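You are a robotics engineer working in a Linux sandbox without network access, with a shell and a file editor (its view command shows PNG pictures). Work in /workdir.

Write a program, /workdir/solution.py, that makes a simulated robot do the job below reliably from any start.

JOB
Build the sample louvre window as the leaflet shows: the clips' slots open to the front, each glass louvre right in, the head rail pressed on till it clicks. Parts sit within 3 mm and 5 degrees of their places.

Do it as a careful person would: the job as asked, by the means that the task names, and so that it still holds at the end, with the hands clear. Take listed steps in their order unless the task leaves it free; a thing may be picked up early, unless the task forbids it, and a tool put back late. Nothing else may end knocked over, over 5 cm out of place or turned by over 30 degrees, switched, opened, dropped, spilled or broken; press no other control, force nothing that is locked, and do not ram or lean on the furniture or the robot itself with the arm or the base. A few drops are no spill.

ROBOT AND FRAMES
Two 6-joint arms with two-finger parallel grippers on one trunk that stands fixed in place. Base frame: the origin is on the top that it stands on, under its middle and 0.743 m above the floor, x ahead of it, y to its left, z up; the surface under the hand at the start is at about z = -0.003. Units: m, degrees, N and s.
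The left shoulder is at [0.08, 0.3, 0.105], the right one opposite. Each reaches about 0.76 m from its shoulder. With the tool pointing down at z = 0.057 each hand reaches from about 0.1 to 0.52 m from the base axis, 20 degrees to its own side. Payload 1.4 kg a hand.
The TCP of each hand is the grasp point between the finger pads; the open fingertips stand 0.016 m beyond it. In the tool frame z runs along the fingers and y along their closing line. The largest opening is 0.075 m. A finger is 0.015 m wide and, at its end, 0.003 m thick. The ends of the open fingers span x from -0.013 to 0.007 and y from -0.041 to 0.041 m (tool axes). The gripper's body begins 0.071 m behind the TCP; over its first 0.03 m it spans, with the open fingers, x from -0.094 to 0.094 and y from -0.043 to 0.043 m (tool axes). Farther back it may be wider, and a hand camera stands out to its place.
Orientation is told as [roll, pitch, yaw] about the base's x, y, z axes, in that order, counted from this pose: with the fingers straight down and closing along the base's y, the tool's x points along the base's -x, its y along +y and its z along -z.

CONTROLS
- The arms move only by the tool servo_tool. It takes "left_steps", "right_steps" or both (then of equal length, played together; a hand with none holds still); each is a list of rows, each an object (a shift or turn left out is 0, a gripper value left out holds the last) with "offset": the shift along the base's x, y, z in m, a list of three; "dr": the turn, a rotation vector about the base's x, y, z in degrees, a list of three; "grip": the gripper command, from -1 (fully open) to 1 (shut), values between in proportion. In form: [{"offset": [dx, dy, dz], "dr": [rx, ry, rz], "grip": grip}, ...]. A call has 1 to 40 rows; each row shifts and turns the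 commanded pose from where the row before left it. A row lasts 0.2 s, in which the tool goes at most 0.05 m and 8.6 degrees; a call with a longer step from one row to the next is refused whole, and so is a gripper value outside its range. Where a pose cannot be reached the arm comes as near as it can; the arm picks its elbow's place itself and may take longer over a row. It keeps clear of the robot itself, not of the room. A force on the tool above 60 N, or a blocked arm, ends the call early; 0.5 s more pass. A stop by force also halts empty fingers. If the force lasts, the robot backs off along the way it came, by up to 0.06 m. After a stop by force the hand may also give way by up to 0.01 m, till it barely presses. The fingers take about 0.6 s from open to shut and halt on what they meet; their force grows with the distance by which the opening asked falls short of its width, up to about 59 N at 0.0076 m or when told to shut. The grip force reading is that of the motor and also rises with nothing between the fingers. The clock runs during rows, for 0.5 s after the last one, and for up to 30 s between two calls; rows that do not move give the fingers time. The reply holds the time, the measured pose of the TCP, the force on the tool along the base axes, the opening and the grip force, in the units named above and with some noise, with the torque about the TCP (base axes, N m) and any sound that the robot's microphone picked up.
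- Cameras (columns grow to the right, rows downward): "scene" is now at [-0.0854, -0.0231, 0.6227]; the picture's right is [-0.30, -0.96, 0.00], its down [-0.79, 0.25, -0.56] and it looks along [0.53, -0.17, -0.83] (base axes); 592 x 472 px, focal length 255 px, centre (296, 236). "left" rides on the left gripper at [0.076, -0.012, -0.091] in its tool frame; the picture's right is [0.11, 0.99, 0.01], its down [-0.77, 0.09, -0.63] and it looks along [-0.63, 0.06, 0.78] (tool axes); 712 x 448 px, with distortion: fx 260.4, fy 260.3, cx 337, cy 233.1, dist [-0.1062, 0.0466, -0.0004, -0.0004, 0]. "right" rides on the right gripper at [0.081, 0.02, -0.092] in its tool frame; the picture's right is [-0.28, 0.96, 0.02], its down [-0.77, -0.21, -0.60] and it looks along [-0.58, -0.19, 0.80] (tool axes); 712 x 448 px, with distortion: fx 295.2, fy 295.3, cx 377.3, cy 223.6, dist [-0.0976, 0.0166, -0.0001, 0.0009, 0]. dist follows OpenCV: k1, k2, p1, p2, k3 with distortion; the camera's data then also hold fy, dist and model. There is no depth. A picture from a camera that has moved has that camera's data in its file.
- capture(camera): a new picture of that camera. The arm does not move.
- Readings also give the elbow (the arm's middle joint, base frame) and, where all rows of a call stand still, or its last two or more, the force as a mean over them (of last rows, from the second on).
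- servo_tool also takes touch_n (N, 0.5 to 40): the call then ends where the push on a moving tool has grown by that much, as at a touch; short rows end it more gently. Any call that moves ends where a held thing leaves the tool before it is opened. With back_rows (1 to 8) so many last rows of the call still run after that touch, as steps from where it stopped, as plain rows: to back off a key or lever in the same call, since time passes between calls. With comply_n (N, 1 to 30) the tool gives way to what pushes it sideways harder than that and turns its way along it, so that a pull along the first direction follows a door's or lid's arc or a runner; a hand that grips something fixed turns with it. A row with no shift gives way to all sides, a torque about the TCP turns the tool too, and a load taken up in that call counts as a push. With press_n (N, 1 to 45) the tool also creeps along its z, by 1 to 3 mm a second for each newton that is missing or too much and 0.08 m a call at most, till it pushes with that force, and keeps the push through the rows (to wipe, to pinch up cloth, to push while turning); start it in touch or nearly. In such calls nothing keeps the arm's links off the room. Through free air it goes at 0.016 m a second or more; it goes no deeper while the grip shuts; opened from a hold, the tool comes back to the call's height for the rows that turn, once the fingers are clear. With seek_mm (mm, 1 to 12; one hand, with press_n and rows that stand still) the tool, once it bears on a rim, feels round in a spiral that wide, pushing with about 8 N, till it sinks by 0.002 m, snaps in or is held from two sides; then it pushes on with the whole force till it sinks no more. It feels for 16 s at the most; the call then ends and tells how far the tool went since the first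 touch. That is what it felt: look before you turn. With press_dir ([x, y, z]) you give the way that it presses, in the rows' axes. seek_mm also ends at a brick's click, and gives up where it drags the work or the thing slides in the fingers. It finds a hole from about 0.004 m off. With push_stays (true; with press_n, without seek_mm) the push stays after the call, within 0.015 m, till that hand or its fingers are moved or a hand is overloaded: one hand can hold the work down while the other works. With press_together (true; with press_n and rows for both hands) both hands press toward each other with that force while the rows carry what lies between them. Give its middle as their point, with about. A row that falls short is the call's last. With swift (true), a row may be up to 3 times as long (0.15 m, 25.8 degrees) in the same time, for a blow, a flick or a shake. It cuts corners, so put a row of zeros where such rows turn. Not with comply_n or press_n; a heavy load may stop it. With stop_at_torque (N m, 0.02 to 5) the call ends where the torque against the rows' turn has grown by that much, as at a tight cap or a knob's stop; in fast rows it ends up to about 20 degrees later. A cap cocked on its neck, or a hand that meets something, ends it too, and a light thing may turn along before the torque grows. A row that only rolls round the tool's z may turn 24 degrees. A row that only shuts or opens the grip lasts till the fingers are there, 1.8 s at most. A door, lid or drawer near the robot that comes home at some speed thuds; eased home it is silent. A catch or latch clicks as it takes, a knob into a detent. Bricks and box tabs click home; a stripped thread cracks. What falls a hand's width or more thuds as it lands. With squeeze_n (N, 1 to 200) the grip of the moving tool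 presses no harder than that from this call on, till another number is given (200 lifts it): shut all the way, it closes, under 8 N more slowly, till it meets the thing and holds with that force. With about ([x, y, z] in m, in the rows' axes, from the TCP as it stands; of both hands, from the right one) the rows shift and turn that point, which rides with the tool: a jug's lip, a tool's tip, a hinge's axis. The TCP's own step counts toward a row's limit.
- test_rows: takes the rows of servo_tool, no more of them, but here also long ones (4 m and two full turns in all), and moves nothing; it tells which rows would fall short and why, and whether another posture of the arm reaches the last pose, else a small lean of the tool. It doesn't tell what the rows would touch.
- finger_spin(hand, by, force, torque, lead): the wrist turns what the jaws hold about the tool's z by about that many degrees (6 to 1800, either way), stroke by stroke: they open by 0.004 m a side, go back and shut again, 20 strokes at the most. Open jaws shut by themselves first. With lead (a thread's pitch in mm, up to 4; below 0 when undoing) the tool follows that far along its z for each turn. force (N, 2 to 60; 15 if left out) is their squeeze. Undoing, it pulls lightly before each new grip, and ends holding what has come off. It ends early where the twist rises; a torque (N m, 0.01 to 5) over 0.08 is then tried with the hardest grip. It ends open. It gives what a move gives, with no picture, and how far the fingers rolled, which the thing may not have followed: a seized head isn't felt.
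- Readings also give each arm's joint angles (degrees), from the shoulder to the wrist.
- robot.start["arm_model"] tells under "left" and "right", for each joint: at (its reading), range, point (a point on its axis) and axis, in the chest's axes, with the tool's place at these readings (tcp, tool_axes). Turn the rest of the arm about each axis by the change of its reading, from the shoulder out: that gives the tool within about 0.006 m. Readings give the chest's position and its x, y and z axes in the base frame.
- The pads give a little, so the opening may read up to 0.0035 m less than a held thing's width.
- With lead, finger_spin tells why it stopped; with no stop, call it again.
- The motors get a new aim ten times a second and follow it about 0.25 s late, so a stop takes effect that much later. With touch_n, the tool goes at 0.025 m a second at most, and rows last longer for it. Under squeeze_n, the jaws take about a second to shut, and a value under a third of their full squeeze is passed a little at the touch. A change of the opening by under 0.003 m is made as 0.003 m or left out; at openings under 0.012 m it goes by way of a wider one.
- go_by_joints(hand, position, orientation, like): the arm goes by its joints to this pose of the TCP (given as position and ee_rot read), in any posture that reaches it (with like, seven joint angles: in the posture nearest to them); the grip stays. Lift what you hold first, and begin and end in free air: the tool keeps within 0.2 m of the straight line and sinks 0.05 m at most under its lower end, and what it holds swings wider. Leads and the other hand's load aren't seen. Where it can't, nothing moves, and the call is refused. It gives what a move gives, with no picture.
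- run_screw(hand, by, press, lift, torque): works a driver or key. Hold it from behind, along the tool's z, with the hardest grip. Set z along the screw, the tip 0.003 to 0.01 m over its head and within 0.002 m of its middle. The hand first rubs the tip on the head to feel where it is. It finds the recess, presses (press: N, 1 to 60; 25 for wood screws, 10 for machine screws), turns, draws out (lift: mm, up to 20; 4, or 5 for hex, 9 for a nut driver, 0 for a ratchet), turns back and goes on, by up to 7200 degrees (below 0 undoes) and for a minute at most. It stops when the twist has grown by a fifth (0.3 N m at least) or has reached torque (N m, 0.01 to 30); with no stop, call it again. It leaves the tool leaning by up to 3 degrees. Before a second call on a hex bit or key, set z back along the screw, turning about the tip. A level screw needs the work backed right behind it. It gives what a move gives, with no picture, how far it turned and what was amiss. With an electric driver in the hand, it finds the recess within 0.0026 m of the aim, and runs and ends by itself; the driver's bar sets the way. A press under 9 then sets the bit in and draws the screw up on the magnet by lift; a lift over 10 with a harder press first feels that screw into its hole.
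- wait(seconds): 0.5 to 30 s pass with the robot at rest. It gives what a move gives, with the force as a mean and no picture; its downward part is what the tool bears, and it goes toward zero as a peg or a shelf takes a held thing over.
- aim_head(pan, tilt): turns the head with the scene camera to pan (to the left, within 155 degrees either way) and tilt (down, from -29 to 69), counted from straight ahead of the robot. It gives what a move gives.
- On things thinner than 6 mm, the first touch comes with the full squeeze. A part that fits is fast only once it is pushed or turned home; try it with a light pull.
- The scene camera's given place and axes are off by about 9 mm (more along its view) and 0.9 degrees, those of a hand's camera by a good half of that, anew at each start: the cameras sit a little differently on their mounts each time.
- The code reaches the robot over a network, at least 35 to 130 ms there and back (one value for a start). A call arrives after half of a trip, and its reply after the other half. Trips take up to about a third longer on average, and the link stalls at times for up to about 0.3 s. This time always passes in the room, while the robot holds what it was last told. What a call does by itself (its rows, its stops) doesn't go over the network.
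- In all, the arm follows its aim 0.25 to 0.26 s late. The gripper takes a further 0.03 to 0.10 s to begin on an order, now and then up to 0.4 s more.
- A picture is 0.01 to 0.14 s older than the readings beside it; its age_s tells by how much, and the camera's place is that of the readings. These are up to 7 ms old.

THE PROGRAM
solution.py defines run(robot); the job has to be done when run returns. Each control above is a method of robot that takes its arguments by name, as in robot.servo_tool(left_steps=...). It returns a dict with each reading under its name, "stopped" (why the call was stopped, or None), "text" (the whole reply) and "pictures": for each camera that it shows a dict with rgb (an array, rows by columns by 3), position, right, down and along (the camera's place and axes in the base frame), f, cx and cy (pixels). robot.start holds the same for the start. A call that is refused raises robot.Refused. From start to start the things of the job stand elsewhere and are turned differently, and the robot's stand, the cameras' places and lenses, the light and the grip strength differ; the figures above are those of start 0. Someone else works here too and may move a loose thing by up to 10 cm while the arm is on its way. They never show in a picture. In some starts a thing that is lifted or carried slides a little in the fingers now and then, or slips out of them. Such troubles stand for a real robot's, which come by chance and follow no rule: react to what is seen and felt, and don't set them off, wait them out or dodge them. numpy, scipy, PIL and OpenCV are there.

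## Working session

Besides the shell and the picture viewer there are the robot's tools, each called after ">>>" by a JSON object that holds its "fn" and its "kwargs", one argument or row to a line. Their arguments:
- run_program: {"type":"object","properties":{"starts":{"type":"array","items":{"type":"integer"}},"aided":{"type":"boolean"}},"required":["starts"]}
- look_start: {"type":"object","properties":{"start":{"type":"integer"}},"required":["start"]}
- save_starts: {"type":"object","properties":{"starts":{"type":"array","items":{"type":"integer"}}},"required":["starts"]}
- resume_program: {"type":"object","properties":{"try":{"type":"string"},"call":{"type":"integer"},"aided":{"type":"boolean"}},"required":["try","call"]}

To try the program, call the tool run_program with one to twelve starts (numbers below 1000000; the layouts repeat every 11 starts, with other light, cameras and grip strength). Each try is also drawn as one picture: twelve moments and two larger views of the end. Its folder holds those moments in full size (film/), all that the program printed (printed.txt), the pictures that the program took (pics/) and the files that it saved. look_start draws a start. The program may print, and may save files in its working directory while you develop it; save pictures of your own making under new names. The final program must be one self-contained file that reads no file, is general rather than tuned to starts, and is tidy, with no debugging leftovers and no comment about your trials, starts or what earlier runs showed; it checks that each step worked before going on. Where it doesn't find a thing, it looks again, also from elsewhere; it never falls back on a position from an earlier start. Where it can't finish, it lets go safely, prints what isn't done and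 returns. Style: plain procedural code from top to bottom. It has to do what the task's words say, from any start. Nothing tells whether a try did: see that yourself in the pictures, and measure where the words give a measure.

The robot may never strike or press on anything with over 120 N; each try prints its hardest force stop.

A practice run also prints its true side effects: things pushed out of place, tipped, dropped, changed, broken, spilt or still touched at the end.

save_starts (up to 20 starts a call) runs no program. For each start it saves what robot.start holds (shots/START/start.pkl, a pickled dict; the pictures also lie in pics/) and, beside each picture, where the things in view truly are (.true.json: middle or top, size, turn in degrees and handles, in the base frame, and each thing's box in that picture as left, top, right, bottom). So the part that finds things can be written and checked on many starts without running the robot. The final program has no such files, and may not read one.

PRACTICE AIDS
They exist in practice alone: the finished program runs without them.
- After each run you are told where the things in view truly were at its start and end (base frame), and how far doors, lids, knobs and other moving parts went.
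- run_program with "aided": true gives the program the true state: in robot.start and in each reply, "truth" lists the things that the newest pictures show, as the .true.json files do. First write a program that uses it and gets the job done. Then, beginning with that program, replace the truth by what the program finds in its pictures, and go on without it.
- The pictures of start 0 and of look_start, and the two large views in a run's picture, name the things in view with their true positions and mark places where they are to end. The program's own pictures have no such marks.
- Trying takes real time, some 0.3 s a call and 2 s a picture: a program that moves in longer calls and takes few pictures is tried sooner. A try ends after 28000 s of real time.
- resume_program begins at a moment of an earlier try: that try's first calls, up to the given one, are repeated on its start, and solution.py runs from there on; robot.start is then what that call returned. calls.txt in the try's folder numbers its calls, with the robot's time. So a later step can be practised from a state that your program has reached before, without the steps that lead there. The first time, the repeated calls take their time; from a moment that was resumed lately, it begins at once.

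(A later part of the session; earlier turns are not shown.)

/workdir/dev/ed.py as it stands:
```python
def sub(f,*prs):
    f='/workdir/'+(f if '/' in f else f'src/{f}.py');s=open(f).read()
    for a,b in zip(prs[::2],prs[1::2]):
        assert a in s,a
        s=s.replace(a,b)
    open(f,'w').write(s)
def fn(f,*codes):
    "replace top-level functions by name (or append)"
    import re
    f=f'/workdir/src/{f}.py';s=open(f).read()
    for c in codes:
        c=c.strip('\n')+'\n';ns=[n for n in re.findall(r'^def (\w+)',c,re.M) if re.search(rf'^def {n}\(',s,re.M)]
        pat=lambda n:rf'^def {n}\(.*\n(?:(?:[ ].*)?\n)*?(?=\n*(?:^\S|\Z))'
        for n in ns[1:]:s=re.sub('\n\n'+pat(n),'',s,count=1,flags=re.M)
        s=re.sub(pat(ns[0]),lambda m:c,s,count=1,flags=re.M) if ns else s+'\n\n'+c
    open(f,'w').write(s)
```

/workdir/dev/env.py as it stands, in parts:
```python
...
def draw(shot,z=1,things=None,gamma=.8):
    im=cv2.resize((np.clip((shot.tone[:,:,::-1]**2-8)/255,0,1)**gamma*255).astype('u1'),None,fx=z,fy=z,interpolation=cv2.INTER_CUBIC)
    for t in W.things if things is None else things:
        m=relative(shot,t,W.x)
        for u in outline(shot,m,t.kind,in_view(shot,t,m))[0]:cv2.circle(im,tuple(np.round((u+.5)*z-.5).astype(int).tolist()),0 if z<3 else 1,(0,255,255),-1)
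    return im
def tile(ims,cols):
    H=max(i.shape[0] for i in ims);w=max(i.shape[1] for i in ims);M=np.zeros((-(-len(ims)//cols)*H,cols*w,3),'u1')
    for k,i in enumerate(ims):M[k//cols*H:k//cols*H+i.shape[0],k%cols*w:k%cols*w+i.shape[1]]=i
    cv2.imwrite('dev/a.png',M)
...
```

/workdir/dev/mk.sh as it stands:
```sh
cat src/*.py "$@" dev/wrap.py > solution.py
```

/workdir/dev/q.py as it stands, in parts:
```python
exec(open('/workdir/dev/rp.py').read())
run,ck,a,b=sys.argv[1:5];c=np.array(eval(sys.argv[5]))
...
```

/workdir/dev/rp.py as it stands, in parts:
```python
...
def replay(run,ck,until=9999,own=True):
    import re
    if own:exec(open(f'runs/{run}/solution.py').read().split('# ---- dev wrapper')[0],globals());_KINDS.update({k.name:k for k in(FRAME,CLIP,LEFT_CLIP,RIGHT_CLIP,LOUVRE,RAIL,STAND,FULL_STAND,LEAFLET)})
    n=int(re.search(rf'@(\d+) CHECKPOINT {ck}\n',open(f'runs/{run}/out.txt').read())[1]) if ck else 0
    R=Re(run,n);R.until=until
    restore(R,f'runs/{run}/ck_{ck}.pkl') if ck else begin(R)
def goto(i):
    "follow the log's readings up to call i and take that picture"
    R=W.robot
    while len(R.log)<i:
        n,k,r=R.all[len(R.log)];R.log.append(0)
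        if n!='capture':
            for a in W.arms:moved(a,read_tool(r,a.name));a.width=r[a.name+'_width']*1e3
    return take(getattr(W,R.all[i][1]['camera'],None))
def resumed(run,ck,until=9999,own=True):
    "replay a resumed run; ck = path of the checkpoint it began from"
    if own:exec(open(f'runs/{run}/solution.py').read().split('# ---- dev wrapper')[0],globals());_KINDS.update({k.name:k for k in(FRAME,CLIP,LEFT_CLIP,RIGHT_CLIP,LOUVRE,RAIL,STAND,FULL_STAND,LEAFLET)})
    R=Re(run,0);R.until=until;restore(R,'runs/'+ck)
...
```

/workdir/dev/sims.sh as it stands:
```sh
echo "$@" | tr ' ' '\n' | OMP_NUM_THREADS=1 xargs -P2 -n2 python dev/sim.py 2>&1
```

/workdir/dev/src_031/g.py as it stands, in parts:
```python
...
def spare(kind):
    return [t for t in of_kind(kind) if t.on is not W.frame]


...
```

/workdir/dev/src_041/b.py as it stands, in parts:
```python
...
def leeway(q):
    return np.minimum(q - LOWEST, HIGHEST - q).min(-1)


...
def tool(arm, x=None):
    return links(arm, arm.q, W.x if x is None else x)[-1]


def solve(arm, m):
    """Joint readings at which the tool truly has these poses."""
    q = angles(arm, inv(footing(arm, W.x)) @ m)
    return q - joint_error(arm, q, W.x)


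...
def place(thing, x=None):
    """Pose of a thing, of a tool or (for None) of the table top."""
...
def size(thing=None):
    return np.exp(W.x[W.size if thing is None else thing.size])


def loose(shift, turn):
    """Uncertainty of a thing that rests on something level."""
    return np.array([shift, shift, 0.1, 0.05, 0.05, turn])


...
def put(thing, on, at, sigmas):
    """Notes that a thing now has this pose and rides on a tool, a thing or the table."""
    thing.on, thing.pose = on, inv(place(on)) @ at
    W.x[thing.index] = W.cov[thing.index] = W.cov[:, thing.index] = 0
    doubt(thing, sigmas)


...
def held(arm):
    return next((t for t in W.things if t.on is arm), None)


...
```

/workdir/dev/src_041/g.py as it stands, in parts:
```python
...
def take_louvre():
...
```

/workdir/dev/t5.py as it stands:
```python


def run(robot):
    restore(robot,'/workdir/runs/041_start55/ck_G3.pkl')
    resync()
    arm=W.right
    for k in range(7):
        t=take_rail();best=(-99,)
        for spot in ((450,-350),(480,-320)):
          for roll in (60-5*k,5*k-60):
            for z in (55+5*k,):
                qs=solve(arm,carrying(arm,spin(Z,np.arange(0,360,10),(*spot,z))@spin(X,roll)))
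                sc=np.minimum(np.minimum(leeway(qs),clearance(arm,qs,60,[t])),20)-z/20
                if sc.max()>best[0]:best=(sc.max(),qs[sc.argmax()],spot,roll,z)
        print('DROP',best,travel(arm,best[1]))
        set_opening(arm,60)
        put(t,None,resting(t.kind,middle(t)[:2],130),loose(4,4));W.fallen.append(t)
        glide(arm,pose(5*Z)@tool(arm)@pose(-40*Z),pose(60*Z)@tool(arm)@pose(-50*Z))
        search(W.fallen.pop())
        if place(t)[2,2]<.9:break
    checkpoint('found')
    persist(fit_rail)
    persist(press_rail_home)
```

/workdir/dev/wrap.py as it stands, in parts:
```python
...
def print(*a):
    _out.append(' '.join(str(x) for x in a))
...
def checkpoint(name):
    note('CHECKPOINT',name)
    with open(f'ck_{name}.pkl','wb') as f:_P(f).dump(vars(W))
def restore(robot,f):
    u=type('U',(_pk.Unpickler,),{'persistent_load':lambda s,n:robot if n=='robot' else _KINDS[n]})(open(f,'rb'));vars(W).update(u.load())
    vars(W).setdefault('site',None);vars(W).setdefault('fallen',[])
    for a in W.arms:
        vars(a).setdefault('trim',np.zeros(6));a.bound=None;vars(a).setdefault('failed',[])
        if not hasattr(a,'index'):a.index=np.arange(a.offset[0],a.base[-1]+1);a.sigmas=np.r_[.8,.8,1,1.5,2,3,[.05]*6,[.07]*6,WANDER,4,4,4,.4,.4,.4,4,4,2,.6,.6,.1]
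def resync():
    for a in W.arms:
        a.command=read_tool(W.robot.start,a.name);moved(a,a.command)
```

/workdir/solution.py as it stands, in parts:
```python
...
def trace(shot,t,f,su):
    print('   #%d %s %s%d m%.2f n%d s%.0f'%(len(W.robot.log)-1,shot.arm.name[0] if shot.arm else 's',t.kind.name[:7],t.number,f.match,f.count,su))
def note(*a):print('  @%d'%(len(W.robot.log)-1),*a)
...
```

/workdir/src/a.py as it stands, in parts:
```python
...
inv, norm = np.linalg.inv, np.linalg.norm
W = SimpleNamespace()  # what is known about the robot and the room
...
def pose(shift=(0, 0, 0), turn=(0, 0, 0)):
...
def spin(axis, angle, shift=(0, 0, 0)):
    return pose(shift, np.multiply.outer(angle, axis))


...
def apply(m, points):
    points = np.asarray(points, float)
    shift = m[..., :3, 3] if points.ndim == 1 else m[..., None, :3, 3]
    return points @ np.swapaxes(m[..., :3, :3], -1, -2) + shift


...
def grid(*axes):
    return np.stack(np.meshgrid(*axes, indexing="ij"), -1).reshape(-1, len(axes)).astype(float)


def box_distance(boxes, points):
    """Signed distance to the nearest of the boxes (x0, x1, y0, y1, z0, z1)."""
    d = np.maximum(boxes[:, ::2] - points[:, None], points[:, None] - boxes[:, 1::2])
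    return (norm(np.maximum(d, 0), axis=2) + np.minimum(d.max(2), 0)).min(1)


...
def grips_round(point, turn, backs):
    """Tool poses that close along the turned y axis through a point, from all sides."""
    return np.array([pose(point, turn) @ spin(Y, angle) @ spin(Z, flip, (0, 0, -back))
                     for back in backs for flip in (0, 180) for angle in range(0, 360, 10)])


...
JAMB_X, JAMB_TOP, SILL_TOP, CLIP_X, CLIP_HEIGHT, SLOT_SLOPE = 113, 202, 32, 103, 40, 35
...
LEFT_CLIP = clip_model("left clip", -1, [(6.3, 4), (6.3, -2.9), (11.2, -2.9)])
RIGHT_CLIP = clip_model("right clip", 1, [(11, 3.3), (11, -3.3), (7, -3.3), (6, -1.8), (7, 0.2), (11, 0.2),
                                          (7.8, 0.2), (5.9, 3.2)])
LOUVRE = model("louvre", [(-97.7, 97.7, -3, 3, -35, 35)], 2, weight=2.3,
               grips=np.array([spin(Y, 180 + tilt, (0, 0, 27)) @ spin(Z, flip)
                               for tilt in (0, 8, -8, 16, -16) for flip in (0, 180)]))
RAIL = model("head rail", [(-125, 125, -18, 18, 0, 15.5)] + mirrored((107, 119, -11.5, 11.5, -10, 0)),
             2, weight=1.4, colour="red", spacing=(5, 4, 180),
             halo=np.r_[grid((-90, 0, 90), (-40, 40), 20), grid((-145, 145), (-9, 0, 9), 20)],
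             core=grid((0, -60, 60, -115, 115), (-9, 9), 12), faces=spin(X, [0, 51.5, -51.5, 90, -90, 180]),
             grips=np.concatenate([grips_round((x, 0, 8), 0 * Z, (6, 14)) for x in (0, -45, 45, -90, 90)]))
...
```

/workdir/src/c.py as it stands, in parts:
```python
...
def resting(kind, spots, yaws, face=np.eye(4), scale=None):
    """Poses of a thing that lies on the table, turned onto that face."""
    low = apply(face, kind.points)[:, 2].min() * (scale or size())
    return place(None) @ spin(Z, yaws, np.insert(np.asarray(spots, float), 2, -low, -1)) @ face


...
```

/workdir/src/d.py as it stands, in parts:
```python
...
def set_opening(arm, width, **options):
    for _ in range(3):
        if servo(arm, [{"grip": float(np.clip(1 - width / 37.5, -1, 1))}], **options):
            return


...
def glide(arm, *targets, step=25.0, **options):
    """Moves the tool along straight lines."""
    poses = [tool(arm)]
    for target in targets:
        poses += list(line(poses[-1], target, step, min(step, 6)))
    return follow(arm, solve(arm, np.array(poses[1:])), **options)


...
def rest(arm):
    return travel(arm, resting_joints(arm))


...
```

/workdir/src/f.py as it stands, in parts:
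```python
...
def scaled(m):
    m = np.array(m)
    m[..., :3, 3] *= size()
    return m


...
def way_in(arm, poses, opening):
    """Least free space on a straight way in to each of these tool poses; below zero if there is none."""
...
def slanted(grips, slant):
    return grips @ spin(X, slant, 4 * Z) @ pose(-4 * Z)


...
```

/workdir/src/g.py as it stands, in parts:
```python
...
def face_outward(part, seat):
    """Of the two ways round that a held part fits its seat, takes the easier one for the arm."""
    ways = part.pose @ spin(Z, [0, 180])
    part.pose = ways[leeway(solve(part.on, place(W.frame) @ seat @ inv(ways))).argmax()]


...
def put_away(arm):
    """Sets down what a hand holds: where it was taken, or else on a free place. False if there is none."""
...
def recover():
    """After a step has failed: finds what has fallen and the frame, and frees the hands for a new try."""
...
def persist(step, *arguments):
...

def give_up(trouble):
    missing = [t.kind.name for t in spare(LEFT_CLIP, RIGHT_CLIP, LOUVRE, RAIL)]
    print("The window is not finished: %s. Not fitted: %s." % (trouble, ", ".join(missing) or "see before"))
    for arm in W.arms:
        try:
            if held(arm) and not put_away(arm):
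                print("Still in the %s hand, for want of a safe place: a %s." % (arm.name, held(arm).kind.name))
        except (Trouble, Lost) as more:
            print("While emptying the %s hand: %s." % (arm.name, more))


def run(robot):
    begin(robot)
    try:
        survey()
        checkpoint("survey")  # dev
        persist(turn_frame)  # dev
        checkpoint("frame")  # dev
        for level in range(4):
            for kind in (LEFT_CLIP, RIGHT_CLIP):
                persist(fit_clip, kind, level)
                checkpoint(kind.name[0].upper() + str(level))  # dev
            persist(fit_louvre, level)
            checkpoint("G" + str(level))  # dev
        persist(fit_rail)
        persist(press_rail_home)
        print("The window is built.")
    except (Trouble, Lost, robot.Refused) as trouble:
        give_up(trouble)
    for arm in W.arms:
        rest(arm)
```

View /workdir/dev/a.png

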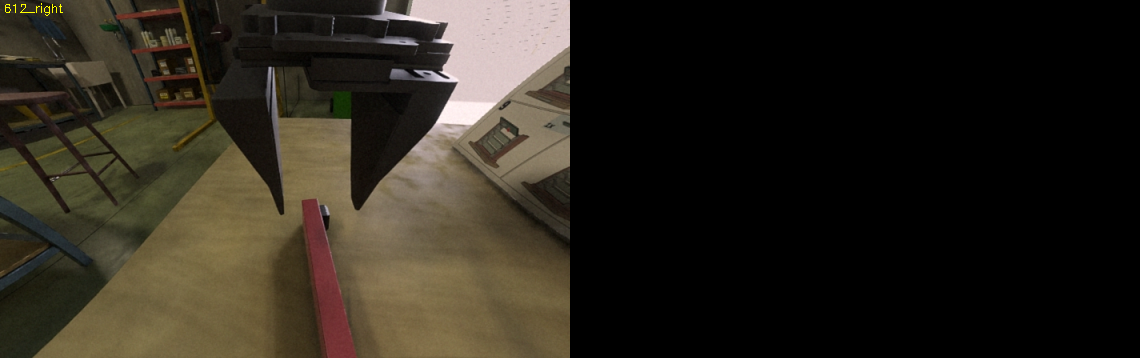

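```bash
cd /workdir && python - <<'EOF'
import sys,re;sys.path.insert(0,'dev')
from ed import *
sub('a','2, weight=1.4, colour="red", spacing=(5, 4, 180),','2, weight=1.4, colour="red", spacing=(5, 4, 180), hull=[(-125, 125, -18, 18, z, 15.5) for z in (-10, 0)],')
EOF
sh dev/mk.sh dev/t5.py
```

```text
(no output)
```

>>> {"fn": "resume_program", "kwargs": {
  "try": "041_start55",
  "call": 481
}}

```text
start 55: the program ran to its end; ended at 1153 s after 146 calls; force stops 0; side effects: none; picture: runs/056_start55/film.png
truly, at the start (base frame, m): louvre frame middle [0.323, -0.165, 0.094], turned -154.0 degrees; left blade clip middle [0.518, -0.406, 0.016], turned -76.0 degrees; right blade clip middle [0.069, -0.081, 0.016], turned 124.0 degrees; glass louvre middle [0.33, 0.125, 0.038], turned 129.0 degrees; left blade clip middle [0.12, -0.133, 0.016], turned 130.0 degrees; right blade clip middle [0.395, -0.431, 0.016], turned -87.0 degrees; glass louvre middle [0.301, 0.102, 0.038], turned 129.0 degrees; left blade clip middle [0.107, 0.095, 0.016], turned -42.0 degrees; right blade clip middle [0.165, -0.047, 0.016], turned -6.0 degrees; glass louvre middle [0.273, 0.079, 0.038], turned 129.0 degrees; left blade clip middle [0.415, -0.51, 0.016], turned 135.0 degrees; right blade clip middle [0.367, -0.327, 0.016], turned 93.0 degrees; glass louvre middle [0.245, 0.056, 0.038], turned 129.0 degrees; head rail middle [0.605, -0.337, 0.009], turned 111.0 degrees; leaflet middle [0.264, -0.601, 0.129], turned 128.0 degrees; blade stand middle [0.287, 0.09, 0.009], turned 129.0 degrees
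truly, at the end (base frame, m): louvre frame middle [0.366, -0.12, 0.094], turned -150.0 degrees; left blade clip middle [0.452, -0.07, 0.161], turned -149.0 degrees; right blade clip middle [0.281, -0.171, 0.085], turned -151.0 degrees; glass louvre middle [0.36, -0.108, 0.052], turned -150.0 degrees; left blade clip middle [0.452, -0.07, 0.123], turned -150.0 degrees; right blade clip middle [0.281, -0.171, 0.161], turned -151.0 degrees; glass louvre middle [0.36, -0.108, 0.09], turned -149.0 degrees; left blade clip middle [0.452, -0.07, 0.085], turned -149.0 degrees; right blade clip middle [0.281, -0.171, 0.123], turned -150.0 degrees; glass louvre middle [0.36, -0.108, 0.128], turned -150.0 degrees; left blade clip middle [0.452, -0.07, 0.046], turned -150.0 degrees; right blade clip middle [0.281, -0.171, 0.046], turned -151.0 degrees; glass louvre middle [0.36, -0.108, 0.167], turned -150.0 degrees; head rail middle [0.366, -0.12, 0.194], turned 30.0 degrees; blade stand middle [0.287, 0.09, 0.009], turned 129.0 degrees; leaflet middle [0.264, -0.601, 0.129], turned 128.0 degrees
```

```bash
cd /workdir && grep -v "^   #" runs/056_start55/out.txt | grep -v "cands" | grep -v "letter\|lower\|DROP\|frame\| 96\." | cut -c1-130 | tail -n 16
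```

```text
  @66 grip [-1.06 -0.27  0.01  0.61 -0.26 -0.3 ]
  @69 search head rail [ 450.98 -351.98   11.72]
  @75 found [ 446.14 -346.91   15.76] [ 22.81  61.58 127.64]
  @75 CHECKPOINT found
  @80 picked head rail 14.8 [-0.52  0.55  0.46 -0.12 -0.02  0.47]
  @82 grip [-1.06  0.76  1.31 -1.23  0.61 -0.47]
  @85 hand_over right [388.7   55.22 242.78] [ 42.76  -0.43 104.3   18.4   87.46 -94.28] [-16.15  -3.97  92.89  59.74 130.25   2. 
  @103 hand_over left [378.94 -22.02 302.15] [-38.23 -11.94 148.2  -59.54 108.78 -74.29] [ 26.34 -11.28 143.91 -59.56  71.65  77.0
  @126 nearest [ 0.2   0.75 -0.12 -0.21 -0.19 -0.02]
  @129 proud head rail [-0.68 -1.17 -5.52  2.11  0.89  0.28]
  !! 132 ['snap']
  @132 pressed 12 [-1.9 -2.3 10.2] [-2.32 -1.39 -4.95 -0.83  1.44  0.  ]
  @137 seated head rail [-0.21 -0.23  0.25  2.77 -0.18 -0.03]
  @142 seated head rail [-0.61 -0.82 -0.34  5.39 -0.08  0.73]
  @145 seated head rail [ 0.13  0.02 -0.24  3.77 -0.15 -0.21]
cpu 33 real 315 calls 147
```

```bash
cd /workdir && python - <<'EOF'
import sys,re;sys.path.insert(0,'dev')
from ed import *
fn('g','''
def clear_hands():
    """Sets down whatever the hands still hold and takes them away from the work."""
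    for arm in W.arms:
        try:
            if held(arm) and not put_away(arm):
                print("Still in the %s hand, for want of a safe place: a %s." % (arm.name, held(arm).kind.name))
            rest(arm)
        except (Trouble, Lost, W.robot.Refused) as trouble:
            print("While clearing the %s hand: %s." % (arm.name, trouble))
''')
s=open('src/g.py').read()
a=s.index('def give_up');b=s.index('def run(');c=s.index('def clear_hands')
s=s[:a]+s[c:].rstrip('\n')+'\n\n\n'+s[b:c].rstrip('\n')+'\n'
s=s.replace('''        give_up(trouble)
    for arm in W.arms:
        rest(arm)
''','''        missing = [t.kind.name for t in spare(LEFT_CLIP, RIGHT_CLIP, LOUVRE, RAIL)]
        print("The window is not finished: %s. Parts found but not fitted: %s." % (trouble, missing))
    clear_hands()
''')
open('src/g.py','w').write(s)
EOF
tail -22 src/g.py | head -5; cat > dev/t5.py <<'EOF'


def run(robot):
    restore(robot,'/workdir/runs/037_start58/ck_R1.pkl')
    resync()
    arm=W.left;t=take_louvre()
    glide(arm,pose((5,-15,60))@tool(arm)@spin(X,20),step=10)
    set_opening(arm,40)
    put(t,None,resting(LOUVRE,tool(W.left)[:2,3],130),loose(4,4));W.fallen.append(t)
    recover()
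    checkpoint('found')
    persist(fit_louvre,1)
EOF
sh dev/mk.sh dev/t5.py
```

```text
def run(robot):
    begin(robot)
    try:
```

>>> {"fn": "resume_program", "kwargs": {
  "try": "037_start58",
  "call": 298
}}

```text
start 58: the program ran to its end; ended at 742 s after 87 calls; force stops 0; side effects: lv blade3 is still touched; picture: runs/057_start58/film.png
truly, at the start (base frame, m): louvre frame middle [0.484, -0.154, 0.101], turned 48.0 degrees; left blade clip middle [0.679, -0.245, 0.013], turned 29.0 degrees; right blade clip middle [0.696, -0.39, 0.013], turned 84.0 degrees; glass louvre middle [0.367, 0.176, 0.038], turned 149.0 degrees; left blade clip middle [0.363, -0.044, 0.013], turned -173.0 degrees; right blade clip middle [0.603, -0.192, 0.013], turned -36.0 degrees; glass louvre middle [0.346, 0.141, 0.038], turned 149.0 degrees; left blade clip middle [0.115, -0.09, 0.013], turned 148.0 degrees; right blade clip middle [0.225, -0.051, 0.013], turned 123.0 degrees; glass louvre middle [0.324, 0.106, 0.038], turned 149.0 degrees; left blade clip middle [0.166, 0.038, 0.013], turned 21.0 degrees; right blade clip middle [0.567, -0.297, 0.013], turned 10.0 degrees; glass louvre middle [0.303, 0.071, 0.038], turned 149.0 degrees; head rail middle [0.743, -0.197, 0.006], turned 145.0 degrees; blade stand middle [0.335, 0.123, 0.006], turned 149.0 degrees; leaflet middle [0.531, -0.508, 0.116], turned 156.0 degrees
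truly, at the end (base frame, m): louvre frame middle [0.331, -0.152, 0.101], turned -151.0 degrees; left blade clip middle [0.679, -0.245, 0.013], turned 29.0 degrees; right blade clip middle [0.696, -0.39, 0.013], turned 84.0 degrees; glass louvre middle [0.324, -0.138, 0.054], turned -151.0 degrees; left blade clip middle [0.429, -0.099, 0.048], turned -150.0 degrees; right blade clip middle [0.604, -0.191, 0.013], turned -41.0 degrees; glass louvre middle [0.346, 0.141, 0.038], turned 149.0 degrees; left blade clip middle [0.428, -0.098, 0.091], turned -151.0 degrees; right blade clip middle [0.233, -0.205, 0.091], turned -151.0 degrees; glass louvre middle [0.324, 0.106, 0.038], turned 149.0 degrees; left blade clip middle [0.166, 0.038, 0.013], turned 21.0 degrees; right blade clip middle [0.234, -0.206, 0.048], turned -153.0 degrees; glass louvre middle [0.338, 0.225, 0.344], turned 165.0 degrees; head rail middle [0.743, -0.197, 0.006], turned 145.0 degrees; blade stand middle [0.335, 0.123, 0.006], turned 149.0 degrees; leaflet middle [0.531, -0.508, 0.116], turned 156.0 degrees
```

```bash
cd /workdir && grep -v "^   #" runs/057_start58/out.txt | grep -v "cands" | grep -v "letter\|lower\|DROP\|frame" | cut -c1-130 | head -n 30
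```

```text
  @5 picked louvre 6.2 [ 1.86 -1.09  1.24 -0.49  0.12  0.23]
  @7 grip [-2.23  0.14 -1.89  0.49  0.59 -0.26]
  !! 9 ['thud']
  @14 found [ 325.62 -148.52  104.07] [  -0.      0.   -150.79]
  @14 search louvre [300.65  53.71  32.99]
  @20 glass 0.9 [292.87  41.98  43.01 181.66   0.16 148.67]
  @22 found [295.25  41.37  33.57] [ 0.  0. -1.]
  @24 CHECKPOINT found
  @24 scoop left [  0.   0. -28.] [0. 0. 1.] 0 22.0
  @33 scooped 6.2 [ 1.  -0.8 -2.2]
  @45 found [ 326.6  -148.44  104.05] [  -0.01   -0.01 -151.09]
  @57 found [ 325.72 -148.4   104.04] [  -0.     -0.02 -151.17]
  @69 found [ 326.37 -148.05  104.04] [  -0.     -0.01 -151.  ]
  @85 found [ 326.57 -147.84  104.02] [   0.02   -0.02 -150.76]
Traceback (most recent call last):
  File "solution.py", line 2117, in run
    try:_run(L)
        ~~~~^^^
  File "solution.py", line 2090, in run
    persist(fit_louvre,1)
    ~~~~~~~^^^^^^^^^^^^^^
  File "solution.py", line 2041, in persist
    return step(*arguments)
  File "solution.py", line 1929, in fit_louvre
    lead_in(louvre, ways, at(39), (0, -35, height + 26), (0, -0.2, 1))
    ~~~~~~~^^^^^^^^^^^^^^^^^^^^^^^^^^^^^^^^^^^^^^^^^^^^^^^^^^^^^^^^^^^
  File "solution.py", line 1835, in lead_in

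cpu 17 real 178 calls 88
```

```bash
cd /workdir && grep "Trying" runs/057_start58/out.txt; cat > dev/q2.py <<'EOF'
exec(open('/workdir/dev/rp.py').read())
replay('057_start58','found',36,own=False)
try:
    t=take_louvre()
except End:print('end')
a=W.left;t=held(a);print(a.q,inv(t.pose))
seat = scaled(spin(X, 90 - SLOT_SLOPE, (0, 13.9, 72 + 5.7)) @ pose(Z * 35))
for w in (np.eye(4),spin(Z,180),spin(X,180),spin(Y,180)):
    q=solve(a,place(W.frame)@seat@inv(t.pose@w));print(q,leeway(q))
EOF
python dev/q2.py
```

```text
Trying again: the louvre did not get to the frame
Trying again: the louvre did not get to the frame
Trying again: the louvre did not get to the frame
Trying again: the louvre did not get to the frame
  @24 scoop left [  0.   0. -28.] [0. 0. 1.] 0 22.0
  @33 scooped 6.2 [ 1.  -0.8 -2.2]
[-45.45  27.45  76.44  74.71  91.75 -14.81] [[  1.  -0.   0.   0.]
 [ -0.   1.  -0.   0.]
 [ -0.   0.   1. -28.]
 [  0.   0.   0.   1.]]
[-55.82 102.64  13.58 187.05  86.76 -92.54] -99.05032179657641
[-63.41 102.59  13.58 186.99  92.95  91.85] -98.99375026259798
[-50.84   9.79 120.09  -6.39  99.82 -84.8 ] 33.200200285891555
[-65.3    8.8  121.14  -6.83  88.03  86.79] 31.20572887842019
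```

```bash
cd /workdir && python - <<'EOF'
import sys,re;sys.path.insert(0,'dev')
from ed import *
sub('g','Of the two ways round that a held part fits its seat, takes the easier one','Of the ways round that a held part fits its seat, takes the easiest one',
'ways = part.pose @ spin(Z, [0, 180])','ways = part.pose @ pose(turn=[0 * Z, 180 * Z, 180 * X, 180 * Y][:2 if part is W.rail else 4])')
EOF
sed -i 's/pose((5,-15,60))@tool(arm)@spin(X,20)/pose((-8,-14,10))@tool(arm)@spin(X,-40)/' dev/t5.py; sh dev/mk.sh dev/t5.py
```

```text
(no output)
```

>>> {"fn": "resume_program", "kwargs": {
  "try": "037_start58",
  "call": 298
}}

```text
start 58: the program ran to its end; ended at 714 s after 69 calls; force stops 0; side effects: none; picture: runs/058_start58/film.png
truly, at the start (base frame, m): louvre frame middle [0.484, -0.154, 0.101], turned 48.0 degrees; left blade clip middle [0.679, -0.245, 0.013], turned 29.0 degrees; right blade clip middle [0.696, -0.39, 0.013], turned 84.0 degrees; glass louvre middle [0.367, 0.176, 0.038], turned 149.0 degrees; left blade clip middle [0.363, -0.044, 0.013], turned -173.0 degrees; right blade clip middle [0.603, -0.192, 0.013], turned -36.0 degrees; glass louvre middle [0.346, 0.141, 0.038], turned 149.0 degrees; left blade clip middle [0.115, -0.09, 0.013], turned 148.0 degrees; right blade clip middle [0.225, -0.051, 0.013], turned 123.0 degrees; glass louvre middle [0.324, 0.106, 0.038], turned 149.0 degrees; left blade clip middle [0.166, 0.038, 0.013], turned 21.0 degrees; right blade clip middle [0.567, -0.297, 0.013], turned 10.0 degrees; glass louvre middle [0.303, 0.071, 0.038], turned 149.0 degrees; head rail middle [0.743, -0.197, 0.006], turned 145.0 degrees; blade stand middle [0.335, 0.123, 0.006],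 turned 149.0 degrees; leaflet middle [0.531, -0.508, 0.116], turned 156.0 degrees
truly, at the end (base frame, m): louvre frame middle [0.331, -0.152, 0.101], turned -151.0 degrees; left blade clip middle [0.679, -0.245, 0.013], turned 29.0 degrees; right blade clip middle [0.696, -0.39, 0.013], turned 84.0 degrees; glass louvre middle [0.324, -0.138, 0.054], turned -151.0 degrees; left blade clip middle [0.429, -0.099, 0.048], turned -150.0 degrees; right blade clip middle [0.604, -0.191, 0.013], turned -41.0 degrees; glass louvre middle [0.346, 0.141, 0.038], turned 149.0 degrees; left blade clip middle [0.428, -0.098, 0.091], turned -151.0 degrees; right blade clip middle [0.233, -0.205, 0.091], turned -151.0 degrees; glass louvre middle [0.324, 0.106, 0.038], turned 149.0 degrees; left blade clip middle [0.166, 0.038, 0.013], turned 21.0 degrees; right blade clip middle [0.234, -0.206, 0.048], turned -153.0 degrees; glass louvre middle [0.317, 0.014, 0.019], turned 150.0 degrees; head rail middle [0.743, -0.197, 0.006], turned 145.0 degrees; blade stand middle [0.335, 0.123, 0.006], turned 149.0 degrees; leaflet middle [0.531, -0.508, 0.116], turned 156.0 degrees
```

```bash
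cd /workdir && grep -v "^   #" runs/058_start58/out.txt | grep -v "cands" | grep -v "letter\|lower\|DROP\|search frame" | cut -c1-130 | head -n 30
```

```text
  @5 picked louvre 6.2 [ 1.33 -0.38  0.05 -0.3   0.3   0.11]
  @7 grip [-1.29  0.49 -0.82 -0.19  0.84 -0.21]
  @15 found [ 327.94 -147.56  103.99] [   0.02   -0.02 -150.72]
  @15 search louvre [310.76  23.79  32.93]
  @21 glass 0.99 [312.36  19.04  26.39  81.01   1.71 150.73]
  @23 found [312.7   17.34  23.67] [-0.    0.98  0.19]
  @25 CHECKPOINT found
Trying again: no hand can get at the fallen louvre
  @34 found [ 325.38 -148.6   103.98] [   0.     -0.03 -151.02]
Trying again: no hand can get at the fallen louvre
  @45 found [ 326.23 -148.37  103.92] [   0.02    0.01 -150.83]
Trying again: no hand can get at the fallen louvre
  @56 found [ 326.8  -148.65  103.9 ] [   0.      0.02 -150.82]
Trying again: no hand can get at the fallen louvre
  @67 found [ 326.68 -148.02  103.86] [   0.02    0.02 -150.62]
Traceback (most recent call last):
  File "solution.py", line 2117, in run
    try:_run(L)
        ~~~~^^^
  File "solution.py", line 2090, in run
    persist(fit_louvre,1)
    ~~~~~~~^^^^^^^^^^^^^^
  File "solution.py", line 2041, in persist
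    return step(*arguments)
  File "solution.py", line 1916, in fit_louvre
    arm, louvre, corner = W.left, take_louvre(), np.array([97.7, 0, -35]) * size()
                                  ~~~~~~~~~~~^^
  File "solution.py", line 1649, in take_louvre
    scoop(fallen[0])
    ~~~~~^^^^^^^^^^^
```

```bash
cd /workdir; sed -n 1,22p src/b.py; cat > dev/q2.py <<'EOF'
exec(open('/workdir/dev/rp.py').read())
resumed('058_start58','058_start58/ck_found.pkl',own=False)
t=[t for t in spare(LOUVRE) if t.on is None][0]
tile([draw(goto(i),.9,[t])[::-1,::-1] for i in (21,23)],2)
EOF
python dev/q2.py
```

```text
# ------------------------------------------------------------------ arms

LOWEST = np.array([-148, -88, 26, -88, 2, -118.0])
HIGHEST = np.array([148, 118, 175, 88, 178, 118.0])
WANDER = np.array([0.1, 0.1, 0.1, 0.15, 0.18, 0.22])
DOWN = spin(Y, 180)

# Balls (x, y, z, radius) that cover each link; a finger's are (x, z, radius).
LINK_BALLS = [np.array(balls, float) for balls in (
    [(0, 0, -60, 45), (20, 0, 0, 48)],
    [(0, 0, z, 38) for z in (45, 90, 135, 180)] + [(0, 0, 220, 45), (0, -20, 264, 44), (0, 20, 264, 44)],
    [(10, 0, 55, 50), (55, 0, 60, 42), (245, 0, 60, 42)] + [(x, 0, 60, 32) for x in (100, 135, 170, 205)],
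    [(35, 0, -5, 32), (70, 0, -30, 32), (72, 0, -74, 38)],
    [(-44, 0, z, 30) for z in (-95, -125, -155, -180)] + [(x, 0, -120, 9) for x in (0, 20, 40, 60)]
    + [(x, y, -73, 14) for x in (-85, -58, -30, -2) for y in (-38, -13, 13, 38)])]
FINGER_BALLS = np.array([
    (5, 14, 2), (-4, 14, 2), (4, 7, 3.5), (-6, 7, 3.5), (4, 0, 5), (-8, 0, 5), (4, -8, 7), (-17, -8, 7),
    (3, -18, 9), (-14, -18, 9), (-31, -18, 9), (2, -31, 12), (-22, -31, 12), (-47, -31, 12),
    (1, -50, 16), (-24, -50, 16), (-48, -50, 16), (-72, -52, 16)], float)
```

View /workdir/dev/a.png

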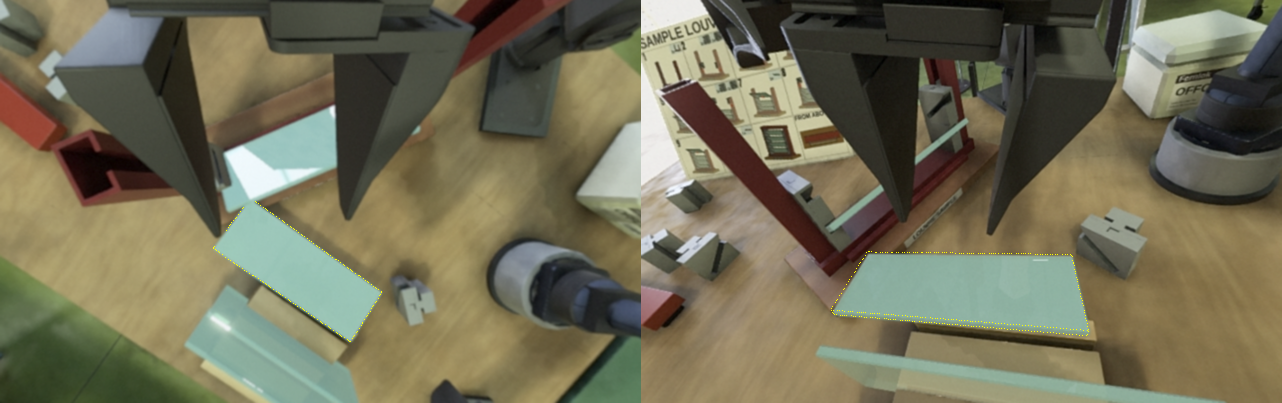

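```bash
cd /workdir && cat > dev/q2.py <<'EOF'
exec(open('/workdir/dev/rp.py').read())
resumed('058_start58','058_start58/ck_found.pkl',own=False)
t=[t for t in spare(LOUVRE) if t.on is None][0]
points = np.r_[grid((0, -45, 45, -86, 86), 0, (-26, 26)), grid((-89, 89), 0, 0)]
faces = scaled(np.concatenate([grips_round(point, 0 * X, [0]) for point in points]))
faces = faces[box_distance(LOUVRE.hull * size(), apply(faces, -17 * Z)) > 0]
for sl in (24,34,44,52,60):
  for a in W.arms:
    g=np.maximum(*[way_in(a,place(t)@slanted(faces,s),22+.35*sl) for s in (sl,-sl)]);i=g.argmax();print(sl,a.name,round(g.max(),1),faces[i,:3,3],faces[i,:3,2])
EOF
python dev/q2.py
```

```text
24 left -1.0 [  0.   0. -28.] [0. 0. 1.]
24 right -1.0 [  0.   0. -28.] [0. 0. 1.]
34 left -0.2 [-92.61   0.    28.  ] [-0.17  0.   -0.98]
34 right -0.2 [95.84  0.    0.  ] [-1.  0. -0.]
44 left -0.1 [-92.61   0.    28.  ] [-0.17  0.   -0.98]
44 right -0.8 [95.84  0.    0.  ] [-1.  0. -0.]
52 left -1.0 [  0.   0. -28.] [0. 0. 1.]
52 right 0.5 [95.84  0.    0.  ] [-1.  0. -0.]
60 left -1.0 [  0.   0. -28.] [0. 0. 1.]
60 right -1.0 [  0.   0. -28.] [0. 0. 1.]
```

```bash
cd /workdir && cat > dev/final.sh <<'EOF'
cat src/*.py | grep -v '  # dev$' > solution.py
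python -m pyflakes solution.py 2>/dev/null; python -c "import ast;ast.parse(open('/workdir/solution.py').read())"
awk 'length>120{print FILENAME": "FNR" "length}' solution.py; grep -n "note(\|trace(\|checkpoint(" solution.py; wc -l solution.py
EOF
sh dev/final.sh; sed -n 1,30p solution.py; cp -r src dev/src_058; sh dev/mk.sh dev/t0.py; timeout 550 sh dev/sims.sh 0 3 5 8 | cut -c1-250 | tail -12
```

```text
solution.py: 179 123
solution.py: 1214 122
2043 solution.py
"""Builds the sample louvre window: four times two clips and a louvre, then the head rail.

Lengths are in mm, angles in degrees and poses are 4 x 4 matrices. One Kalman filter holds
the errors of the arms and cameras and the poses of all things. It is fed by fitting the
edges of box models to the pictures.
"""
import itertools
from types import SimpleNamespace

import cv2
import numpy as np
from scipy.linalg import block_diag
from scipy.sparse.csgraph import dijkstra
from scipy.spatial.distance import cdist
from scipy.spatial.transform import Rotation

X, Y, Z = np.eye(3)
inv, norm = np.linalg.inv, np.linalg.norm
W = SimpleNamespace()  # what is known about the robot and the room


class Trouble(Exception):
    """A step that has failed and may be tried again."""


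class Lost(Exception):
    """A thing that is nowhere to be seen."""


# ------------------------------------------------------------------ geometry
   LIMIT -4.3 ['job', 'fit_rail', 'take_rail', 'fetch', 'pick', 'approach', 'approach', 'glide', 'follow']
0 ok {'rows': 2333, 'drag': 1, 'level': 4, 'shift': 5} 12 s
5 ok {'rows': 2553, 'drag': 1, 'shift': 8, 'level': 4} 19 s
8 ok {'rows': 2421, 'drag': 1, 'level': 4, 'shift': 6, 'rake': 1} 15 s
3 ok {'rows': 2780, 'shift': 9, 'drag': 2, 'level': 4, 'rake': 1} 36 s
```

>>> {"fn": "run_program", "kwargs": {
  "starts": [61,62,63,64,65,66]
}}

```text
start 61: the program ran to its end; ended at 968 s after 550 calls; force stops 0; side effects: none; picture: runs/059_start61/film.png
truly, at the start (base frame, m): louvre frame middle [0.376, -0.174, 0.092], turned -161.0 degrees; left blade clip middle [0.561, -0.319, 0.013], turned 125.0 degrees; right blade clip middle [0.23, -0.11, 0.013], turned 132.0 degrees; glass louvre middle [0.323, 0.215, 0.036], turned 136.0 degrees; left blade clip middle [0.145, -0.129, 0.013], turned -83.0 degrees; right blade clip middle [0.488, -0.472, 0.013], turned 99.0 degrees; glass louvre middle [0.297, 0.188, 0.036], turned 136.0 degrees; left blade clip middle [0.127, -0.046, 0.013], turned -104.0 degrees; right blade clip middle [0.623, -0.405, 0.013], turned -46.0 degrees; glass louvre middle [0.271, 0.161, 0.036], turned 136.0 degrees; left blade clip middle [0.223, 0.024, 0.013], turned 152.0 degrees; right blade clip middle [0.479, -0.405, 0.013], turned -46.0 degrees; glass louvre middle [0.245, 0.135, 0.036], turned 136.0 degrees; head rail middle [0.663, -0.294, 0.006], turned 120.0 degrees; leaflet middle [0.378, -0.605, 0.124], turned 135.0 degrees; blade stand middle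 [0.284, 0.175, 0.006], turned 136.0 degrees
truly, at the end (base frame, m): louvre frame middle [0.349, -0.142, 0.092], turned -150.0 degrees; left blade clip middle [0.437, -0.093, 0.044], turned -150.0 degrees; right blade clip middle [0.262, -0.192, 0.083], turned -150.0 degrees; glass louvre middle [0.343, -0.129, 0.166], turned 30.0 degrees; left blade clip middle [0.437, -0.092, 0.122], turned -150.0 degrees; right blade clip middle [0.262, -0.192, 0.044], turned -150.0 degrees; glass louvre middle [0.343, -0.129, 0.127], turned 30.0 degrees; left blade clip middle [0.437, -0.092, 0.161], turned -150.0 degrees; right blade clip middle [0.262, -0.192, 0.161], turned -151.0 degrees; glass louvre middle [0.343, -0.129, 0.089], turned 30.0 degrees; left blade clip middle [0.437, -0.092, 0.083], turned -150.0 degrees; right blade clip middle [0.262, -0.192, 0.122], turned -151.0 degrees; glass louvre middle [0.343, -0.129, 0.05], turned 30.0 degrees; head rail middle [0.349, -0.142, 0.194], turned -150.0 degrees; blade stand middle [0.284, 0.174, 0.006], turned 135.0 degrees; leaflet middle [0.378, -0.605, 0.124], turned 135.0 degrees

start 62: the program ran to its end; ended at 1092 s after 577 calls; force stops 0; side effects: none; picture: runs/059_start62/film.png
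truly, at the start (base frame, m): louvre frame middle [0.442, -0.13, 0.108], turned -134.0 degrees; left blade clip middle [0.526, -0.267, 0.021], turned 68.0 degrees; right blade clip middle [0.267, -0.16, 0.021], turned 174.0 degrees; glass louvre middle [0.308, 0.221, 0.046], turned 141.0 degrees; left blade clip middle [0.657, -0.392, 0.021], turned 129.0 degrees; right blade clip middle [0.548, -0.378, 0.021], turned -124.0 degrees; glass louvre middle [0.282, 0.189, 0.046], turned 141.0 degrees; left blade clip middle [0.348, -0.082, 0.021], turned -56.0 degrees; right blade clip middle [0.598, -0.311, 0.021], turned -42.0 degrees; glass louvre middle [0.256, 0.158, 0.046], turned 141.0 degrees; left blade clip middle [0.265, 0.017, 0.021], turned -48.0 degrees; right blade clip middle [0.174, -0.023, 0.021], turned 135.0 degrees; glass louvre middle [0.231, 0.126, 0.046], turned 141.0 degrees; head rail middle [0.71, -0.16, 0.013], turned 177.0 degrees; blade stand middle [0.269, 0.174, 0.014], turned 141.0 degrees; leaflet middle [0.415, -0.509, 0.128], turned 133.0 degrees
truly, at the end (base frame, m): louvre frame middle [0.345, -0.137, 0.108], turned -151.0 degrees; left blade clip middle [0.443, -0.083, 0.184], turned -151.0 degrees; right blade clip middle [0.249, -0.191, 0.055], turned -152.0 degrees; glass louvre middle [0.339, -0.123, 0.19], turned -151.0 degrees; left blade clip middle [0.442, -0.083, 0.098], turned -150.0 degrees; right blade clip middle [0.249, -0.191, 0.141], turned -152.0 degrees; glass louvre middle [0.339, -0.123, 0.147], turned -151.0 degrees; left blade clip middle [0.442, -0.083, 0.055], turned -150.0 degrees; right blade clip middle [0.249, -0.191, 0.184], turned -153.0 degrees; glass louvre middle [0.338, -0.123, 0.104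], turned -151.0 degrees; left blade clip middle [0.443, -0.083, 0.141], turned -151.0 degrees; right blade clip middle [0.249, -0.191, 0.098], turned -152.0 degrees; glass louvre middle [0.338, -0.123, 0.061], turned -151.0 degrees; head rail middle [0.345, -0.137, 0.221], turned -151.0 degrees; blade stand middle [0.269, 0.174, 0.014], turned 141.0 degrees; leaflet middle [0.415, -0.509, 0.128], turned 133.0 degrees

start 63: the program ran to its end; ended at 1061 s after 594 calls; force stops 0; side effects: none; picture: runs/059_start63/film.png
truly, at the start (base frame, m): louvre frame middle [0.423, -0.032, 0.093], turned -107.0 degrees; left blade clip middle [0.493, -0.299, 0.016], turned 116.0 degrees; right blade clip middle [0.112, -0.078, 0.016], turned 112.0 degrees; glass louvre middle [0.257, 0.225, 0.038], turned 126.0 degrees; left blade clip middle [0.336, 0.094, 0.016], turned -19.0 degrees; right blade clip middle [0.575, -0.398, 0.016], turned -39.0 degrees; glass louvre middle [0.228, 0.204, 0.038], turned 126.0 degrees; left blade clip middle [0.129, 0.109, 0.016], turned -28.0 degrees; right blade clip middle [0.176, -0.123, 0.016], turned -159.0 degrees; glass louvre middle [0.198, 0.183, 0.038], turned 126.0 degrees; left blade clip middle [0.612, -0.275, 0.016], turned 152.0 degrees; right blade clip middle [0.523, -0.243, 0.016], turned -29.0 degrees; glass louvre middle [0.169, 0.162, 0.038], turned 126.0 degrees; head rail middle [0.712, -0.199, 0.009], turned 121.0 degrees; blade stand middle [0.213, 0.194, 0.009], turned 126.0 degrees; leaflet middle [0.449, -0.53, 0.122], turned 142.0 degrees
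truly, at the end (base frame, m): louvre frame middle [0.347, -0.165, 0.093], turned -155.0 degrees; left blade clip middle [0.436, -0.124, 0.122], turned -155.0 degrees; right blade clip middle [0.259, -0.207, 0.084], turned -155.0 degrees; glass louvre middle [0.342, -0.153, 0.052], turned -155.0 degrees; left blade clip middle [0.436, -0.124, 0.16], turned -155.0 degrees; right blade clip middle [0.258, -0.207, 0.16], turned -155.0 degrees; glass louvre middle [0.342, -0.152, 0.089], turned -155.0 degrees; left blade clip middle [0.436, -0.124, 0.084], turned -155.0 degrees; right blade clip middle [0.259, -0.207, 0.046], turned -155.0 degrees; glass louvre middle [0.342, -0.152, 0.127], turned -155.0 degrees; left blade clip middle [0.436, -0.124, 0.046], turned -155.0 degrees; right blade clip middle [0.259, -0.207, 0.122], turned -156.0 degrees; glass louvre middle [0.342, -0.152, 0.165], turned -155.0 degrees; head rail middle [0.347, -0.165, 0.192], turned 25.0 degrees; blade stand middle [0.213, 0.194, 0.009], turned 126.0 degrees; leaflet middle [0.449, -0.53, 0.122], turned 142.0 degrees

start 64: the program ran to its end; ended at 1131 s after 606 calls; force stops 0; side effects: none; picture: runs/059_start64/film.png
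truly, at the start (base frame, m): louvre frame middle [0.399, -0.141, 0.087], turned 71.0 degrees; left blade clip middle [0.586, -0.157, 0.012], turned 168.0 degrees; right blade clip middle [0.209, -0.006, 0.012], turned 146.0 degrees; glass louvre middle [0.274, 0.23, 0.034], turned 144.0 degrees; left blade clip middle [0.149, 0.048, 0.012], turned 148.0 degrees; right blade clip middle [0.772, -0.285, 0.012], turned 159.0 degrees; glass louvre middle [0.253, 0.201, 0.034], turned 144.0 degrees; left blade clip middle [0.224, -0.122, 0.012], turned 132.0 degrees; right blade clip middle [0.672, -0.31, 0.012], turned 130.0 degrees; glass louvre middle [0.232, 0.173, 0.034], turned 144.0 degrees; left blade clip middle [0.325, -0.032, 0.012], turned 135.0 degrees; right blade clip middle [0.556, -0.361, 0.012], turned 145.0 degrees; glass louvre middle [0.212, 0.144, 0.034], turned 144.0 degrees; head rail middle [0.711, -0.089, 0.006], turned 158.0 degrees; leaflet middle [0.453, -0.487, 0.123], turned 143.0 degrees; blade stand middle [0.243, 0.187, 0.006], turned 144.0 degrees
truly, at the end (base frame, m): louvre frame middle [0.34, -0.124, 0.087], turned -148.0 degrees; left blade clip middle [0.421, -0.073, 0.152], turned -147.0 degrees; right blade clip middle [0.26, -0.175, 0.079], turned -148.0 degrees; glass louvre middle [0.333, -0.112, 0.157], turned 32.0 degrees; left blade clip middle [0.421, -0.073, 0.115], turned -148.0 degrees; right blade clip middle [0.26, -0.175, 0.152], turned -150.0 degrees; glass louvre middle [0.333, -0.112, 0.121], turned 32.0 degrees; left blade clip middle [0.421, -0.073, 0.079], turned -147.0 degrees; right blade clip middle [0.259, -0.175, 0.115], turned -148.0 degrees; glass louvre middle [0.332, -0.113, 0.047], turned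 32.0 degrees; left blade clip middle [0.421, -0.073, 0.042], turned -147.0 degrees; right blade clip middle [0.26, -0.175, 0.042], turned -148.0 degrees; glass louvre middle [0.332, -0.113, 0.084], turned 32.0 degrees; head rail middle [0.34, -0.124, 0.184], turned 32.0 degrees; blade stand middle [0.243, 0.187, 0.006], turned 144.0 degrees; leaflet middle [0.453, -0.487, 0.123], turned 143.0 degrees

start 65: the program ran to its end; ended at 1265 s after 666 calls; force stops 0; side effects: none; picture: runs/059_start65/film.png
truly, at the start (base frame, m): louvre frame middle [0.426, -0.134, 0.099], turned 63.0 degrees; left blade clip middle [0.666, -0.35, 0.016], turned -27.0 degrees; right blade clip middle [0.703, -0.272, 0.016], turned -43.0 degrees; glass louvre middle [0.374, 0.205, 0.039], turned 157.0 degrees; left blade clip middle [0.243, 0.011, 0.016], turned -24.0 degrees; right blade clip middle [0.178, 0.122, 0.016], turned 0.0 degrees; glass louvre middle [0.359, 0.169, 0.039], turned 157.0 degrees; left blade clip middle [0.064, -0.09, 0.016], turned 166.0 degrees; right blade clip middle [0.626, -0.221, 0.016], turned 28.0 degrees; glass louvre middle [0.343, 0.133, 0.039], turned 157.0 degrees; left blade clip middle [0.249, -0.111, 0.016], turned -171.0 degrees; right blade clip middle [0.565, -0.303, 0.016], turned 152.0 degrees; glass louvre middle [0.328, 0.097, 0.039], turned 157.0 degrees; head rail middle [0.751, -0.153, 0.008], turned 112.0 degrees; blade stand middle [0.351, 0.151, 0.009], turned 157.0 degrees; leaflet middle [0.568, -0.527, 0.127], turned 134.0 degrees
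truly, at the end (base frame, m): louvre frame middle [0.337, -0.137, 0.099], turned -150.0 degrees; left blade clip middle [0.429, -0.084, 0.171], turned -150.0 degrees; right blade clip middle [0.245, -0.19, 0.171], turned -150.0 degrees; glass louvre middle [0.33, -0.123, 0.177], turned -150.0 degrees; left blade clip middle [0.429, -0.084, 0.13], turned -150.0 degrees; right blade clip middle [0.245, -0.19, 0.089], turned -150.0 degrees; glass louvre middle [0.33, -0.123, 0.136], turned -150.0 degrees; left blade clip middle [0.429, -0.084, 0.089], turned -150.0 degrees; right blade clip middle [0.245, -0.19, 0.13], turned -150.0 degrees; glass louvre middle [0.33, -0.123, 0.095], turned -150.0 degrees; left blade clip middle [0.429, -0.084, 0.049], turned -150.0 degrees; right blade clip middle [0.245, -0.19, 0.049], turned -150.0 degrees; glass louvre middle [0.33, -0.123, 0.054], turned -150.0 degrees; head rail middle [0.337, -0.137, 0.206], turned 30.0 degrees; blade stand middle [0.351, 0.151, 0.009], turned 157.0 degrees

start 66: the program ran to its end; ended at 981 s after 536 calls; force stops 0; side effects: none; picture: runs/059_start66/film.png
truly, at the start (base frame, m): louvre frame middle [0.343, -0.062, 0.094], turned -168.0 degrees; left blade clip middle [0.518, -0.406, 0.016], turned -76.0 degrees; right blade clip middle [0.069, -0.081, 0.016], turned 124.0 degrees; glass louvre middle [0.33, 0.125, 0.038], turned 129.0 degrees; left blade clip middle [0.12, -0.133, 0.016], turned 130.0 degrees; right blade clip middle [0.395, -0.431, 0.016], turned -87.0 degrees; glass louvre middle [0.301, 0.102, 0.038], turned 129.0 degrees; left blade clip middle [0.107, 0.095, 0.016], turned -42.0 degrees; right blade clip middle [0.165, -0.047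, 0.016], turned -6.0 degrees; glass louvre middle [0.273, 0.079, 0.038], turned 129.0 degrees; left blade clip middle [0.415, -0.51, 0.016], turned 135.0 degrees; right blade clip middle [0.367, -0.327, 0.016], turned 93.0 degrees; glass louvre middle [0.243, 0.058, 0.038], turned 129.0 degrees; head rail middle [0.605, -0.337, 0.009], turned 111.0 degrees; blade stand middle [0.287, 0.09, 0.009], turned 129.0 degrees; leaflet middle [0.264, -0.601, 0.129], turned 128.0 degrees
truly, at the end (base frame, m): louvre frame middle [0.356, -0.137, 0.094], turned -149.0 degrees; left blade clip middle [0.441, -0.086, 0.161], turned -149.0 degrees; right blade clip middle [0.272, -0.189, 0.085], turned -149.0 degrees; glass louvre middle [0.35, -0.125, 0.052], turned -149.0 degrees; left blade clip middle [0.441, -0.086, 0.123], turned -149.0 degrees; right blade clip middle [0.271, -0.189, 0.161], turned -149.0 degrees; glass louvre middle [0.35, -0.125, 0.09], turned -149.0 degrees; left blade clip middle [0.441, -0.086, 0.046], turned -149.0 degrees; right blade clip middle [0.272, -0.189, 0.123], turned -149.0 degrees; glass louvre middle [0.35, -0.125, 0.128], turned -149.0 degrees; left blade clip middle [0.441, -0.086, 0.085], turned -149.0 degrees; right blade clip middle [0.272, -0.189, 0.046], turned -149.0 degrees; glass louvre middle [0.35, -0.125, 0.167], turned -149.0 degrees; head rail middle [0.356, -0.137, 0.194], turned -149.0 degrees; blade stand middle [0.287, 0.09, 0.009], turned 129.0 degrees; leaflet middle [0.264, -0.601, 0.129], turned 128.0 degrees
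```

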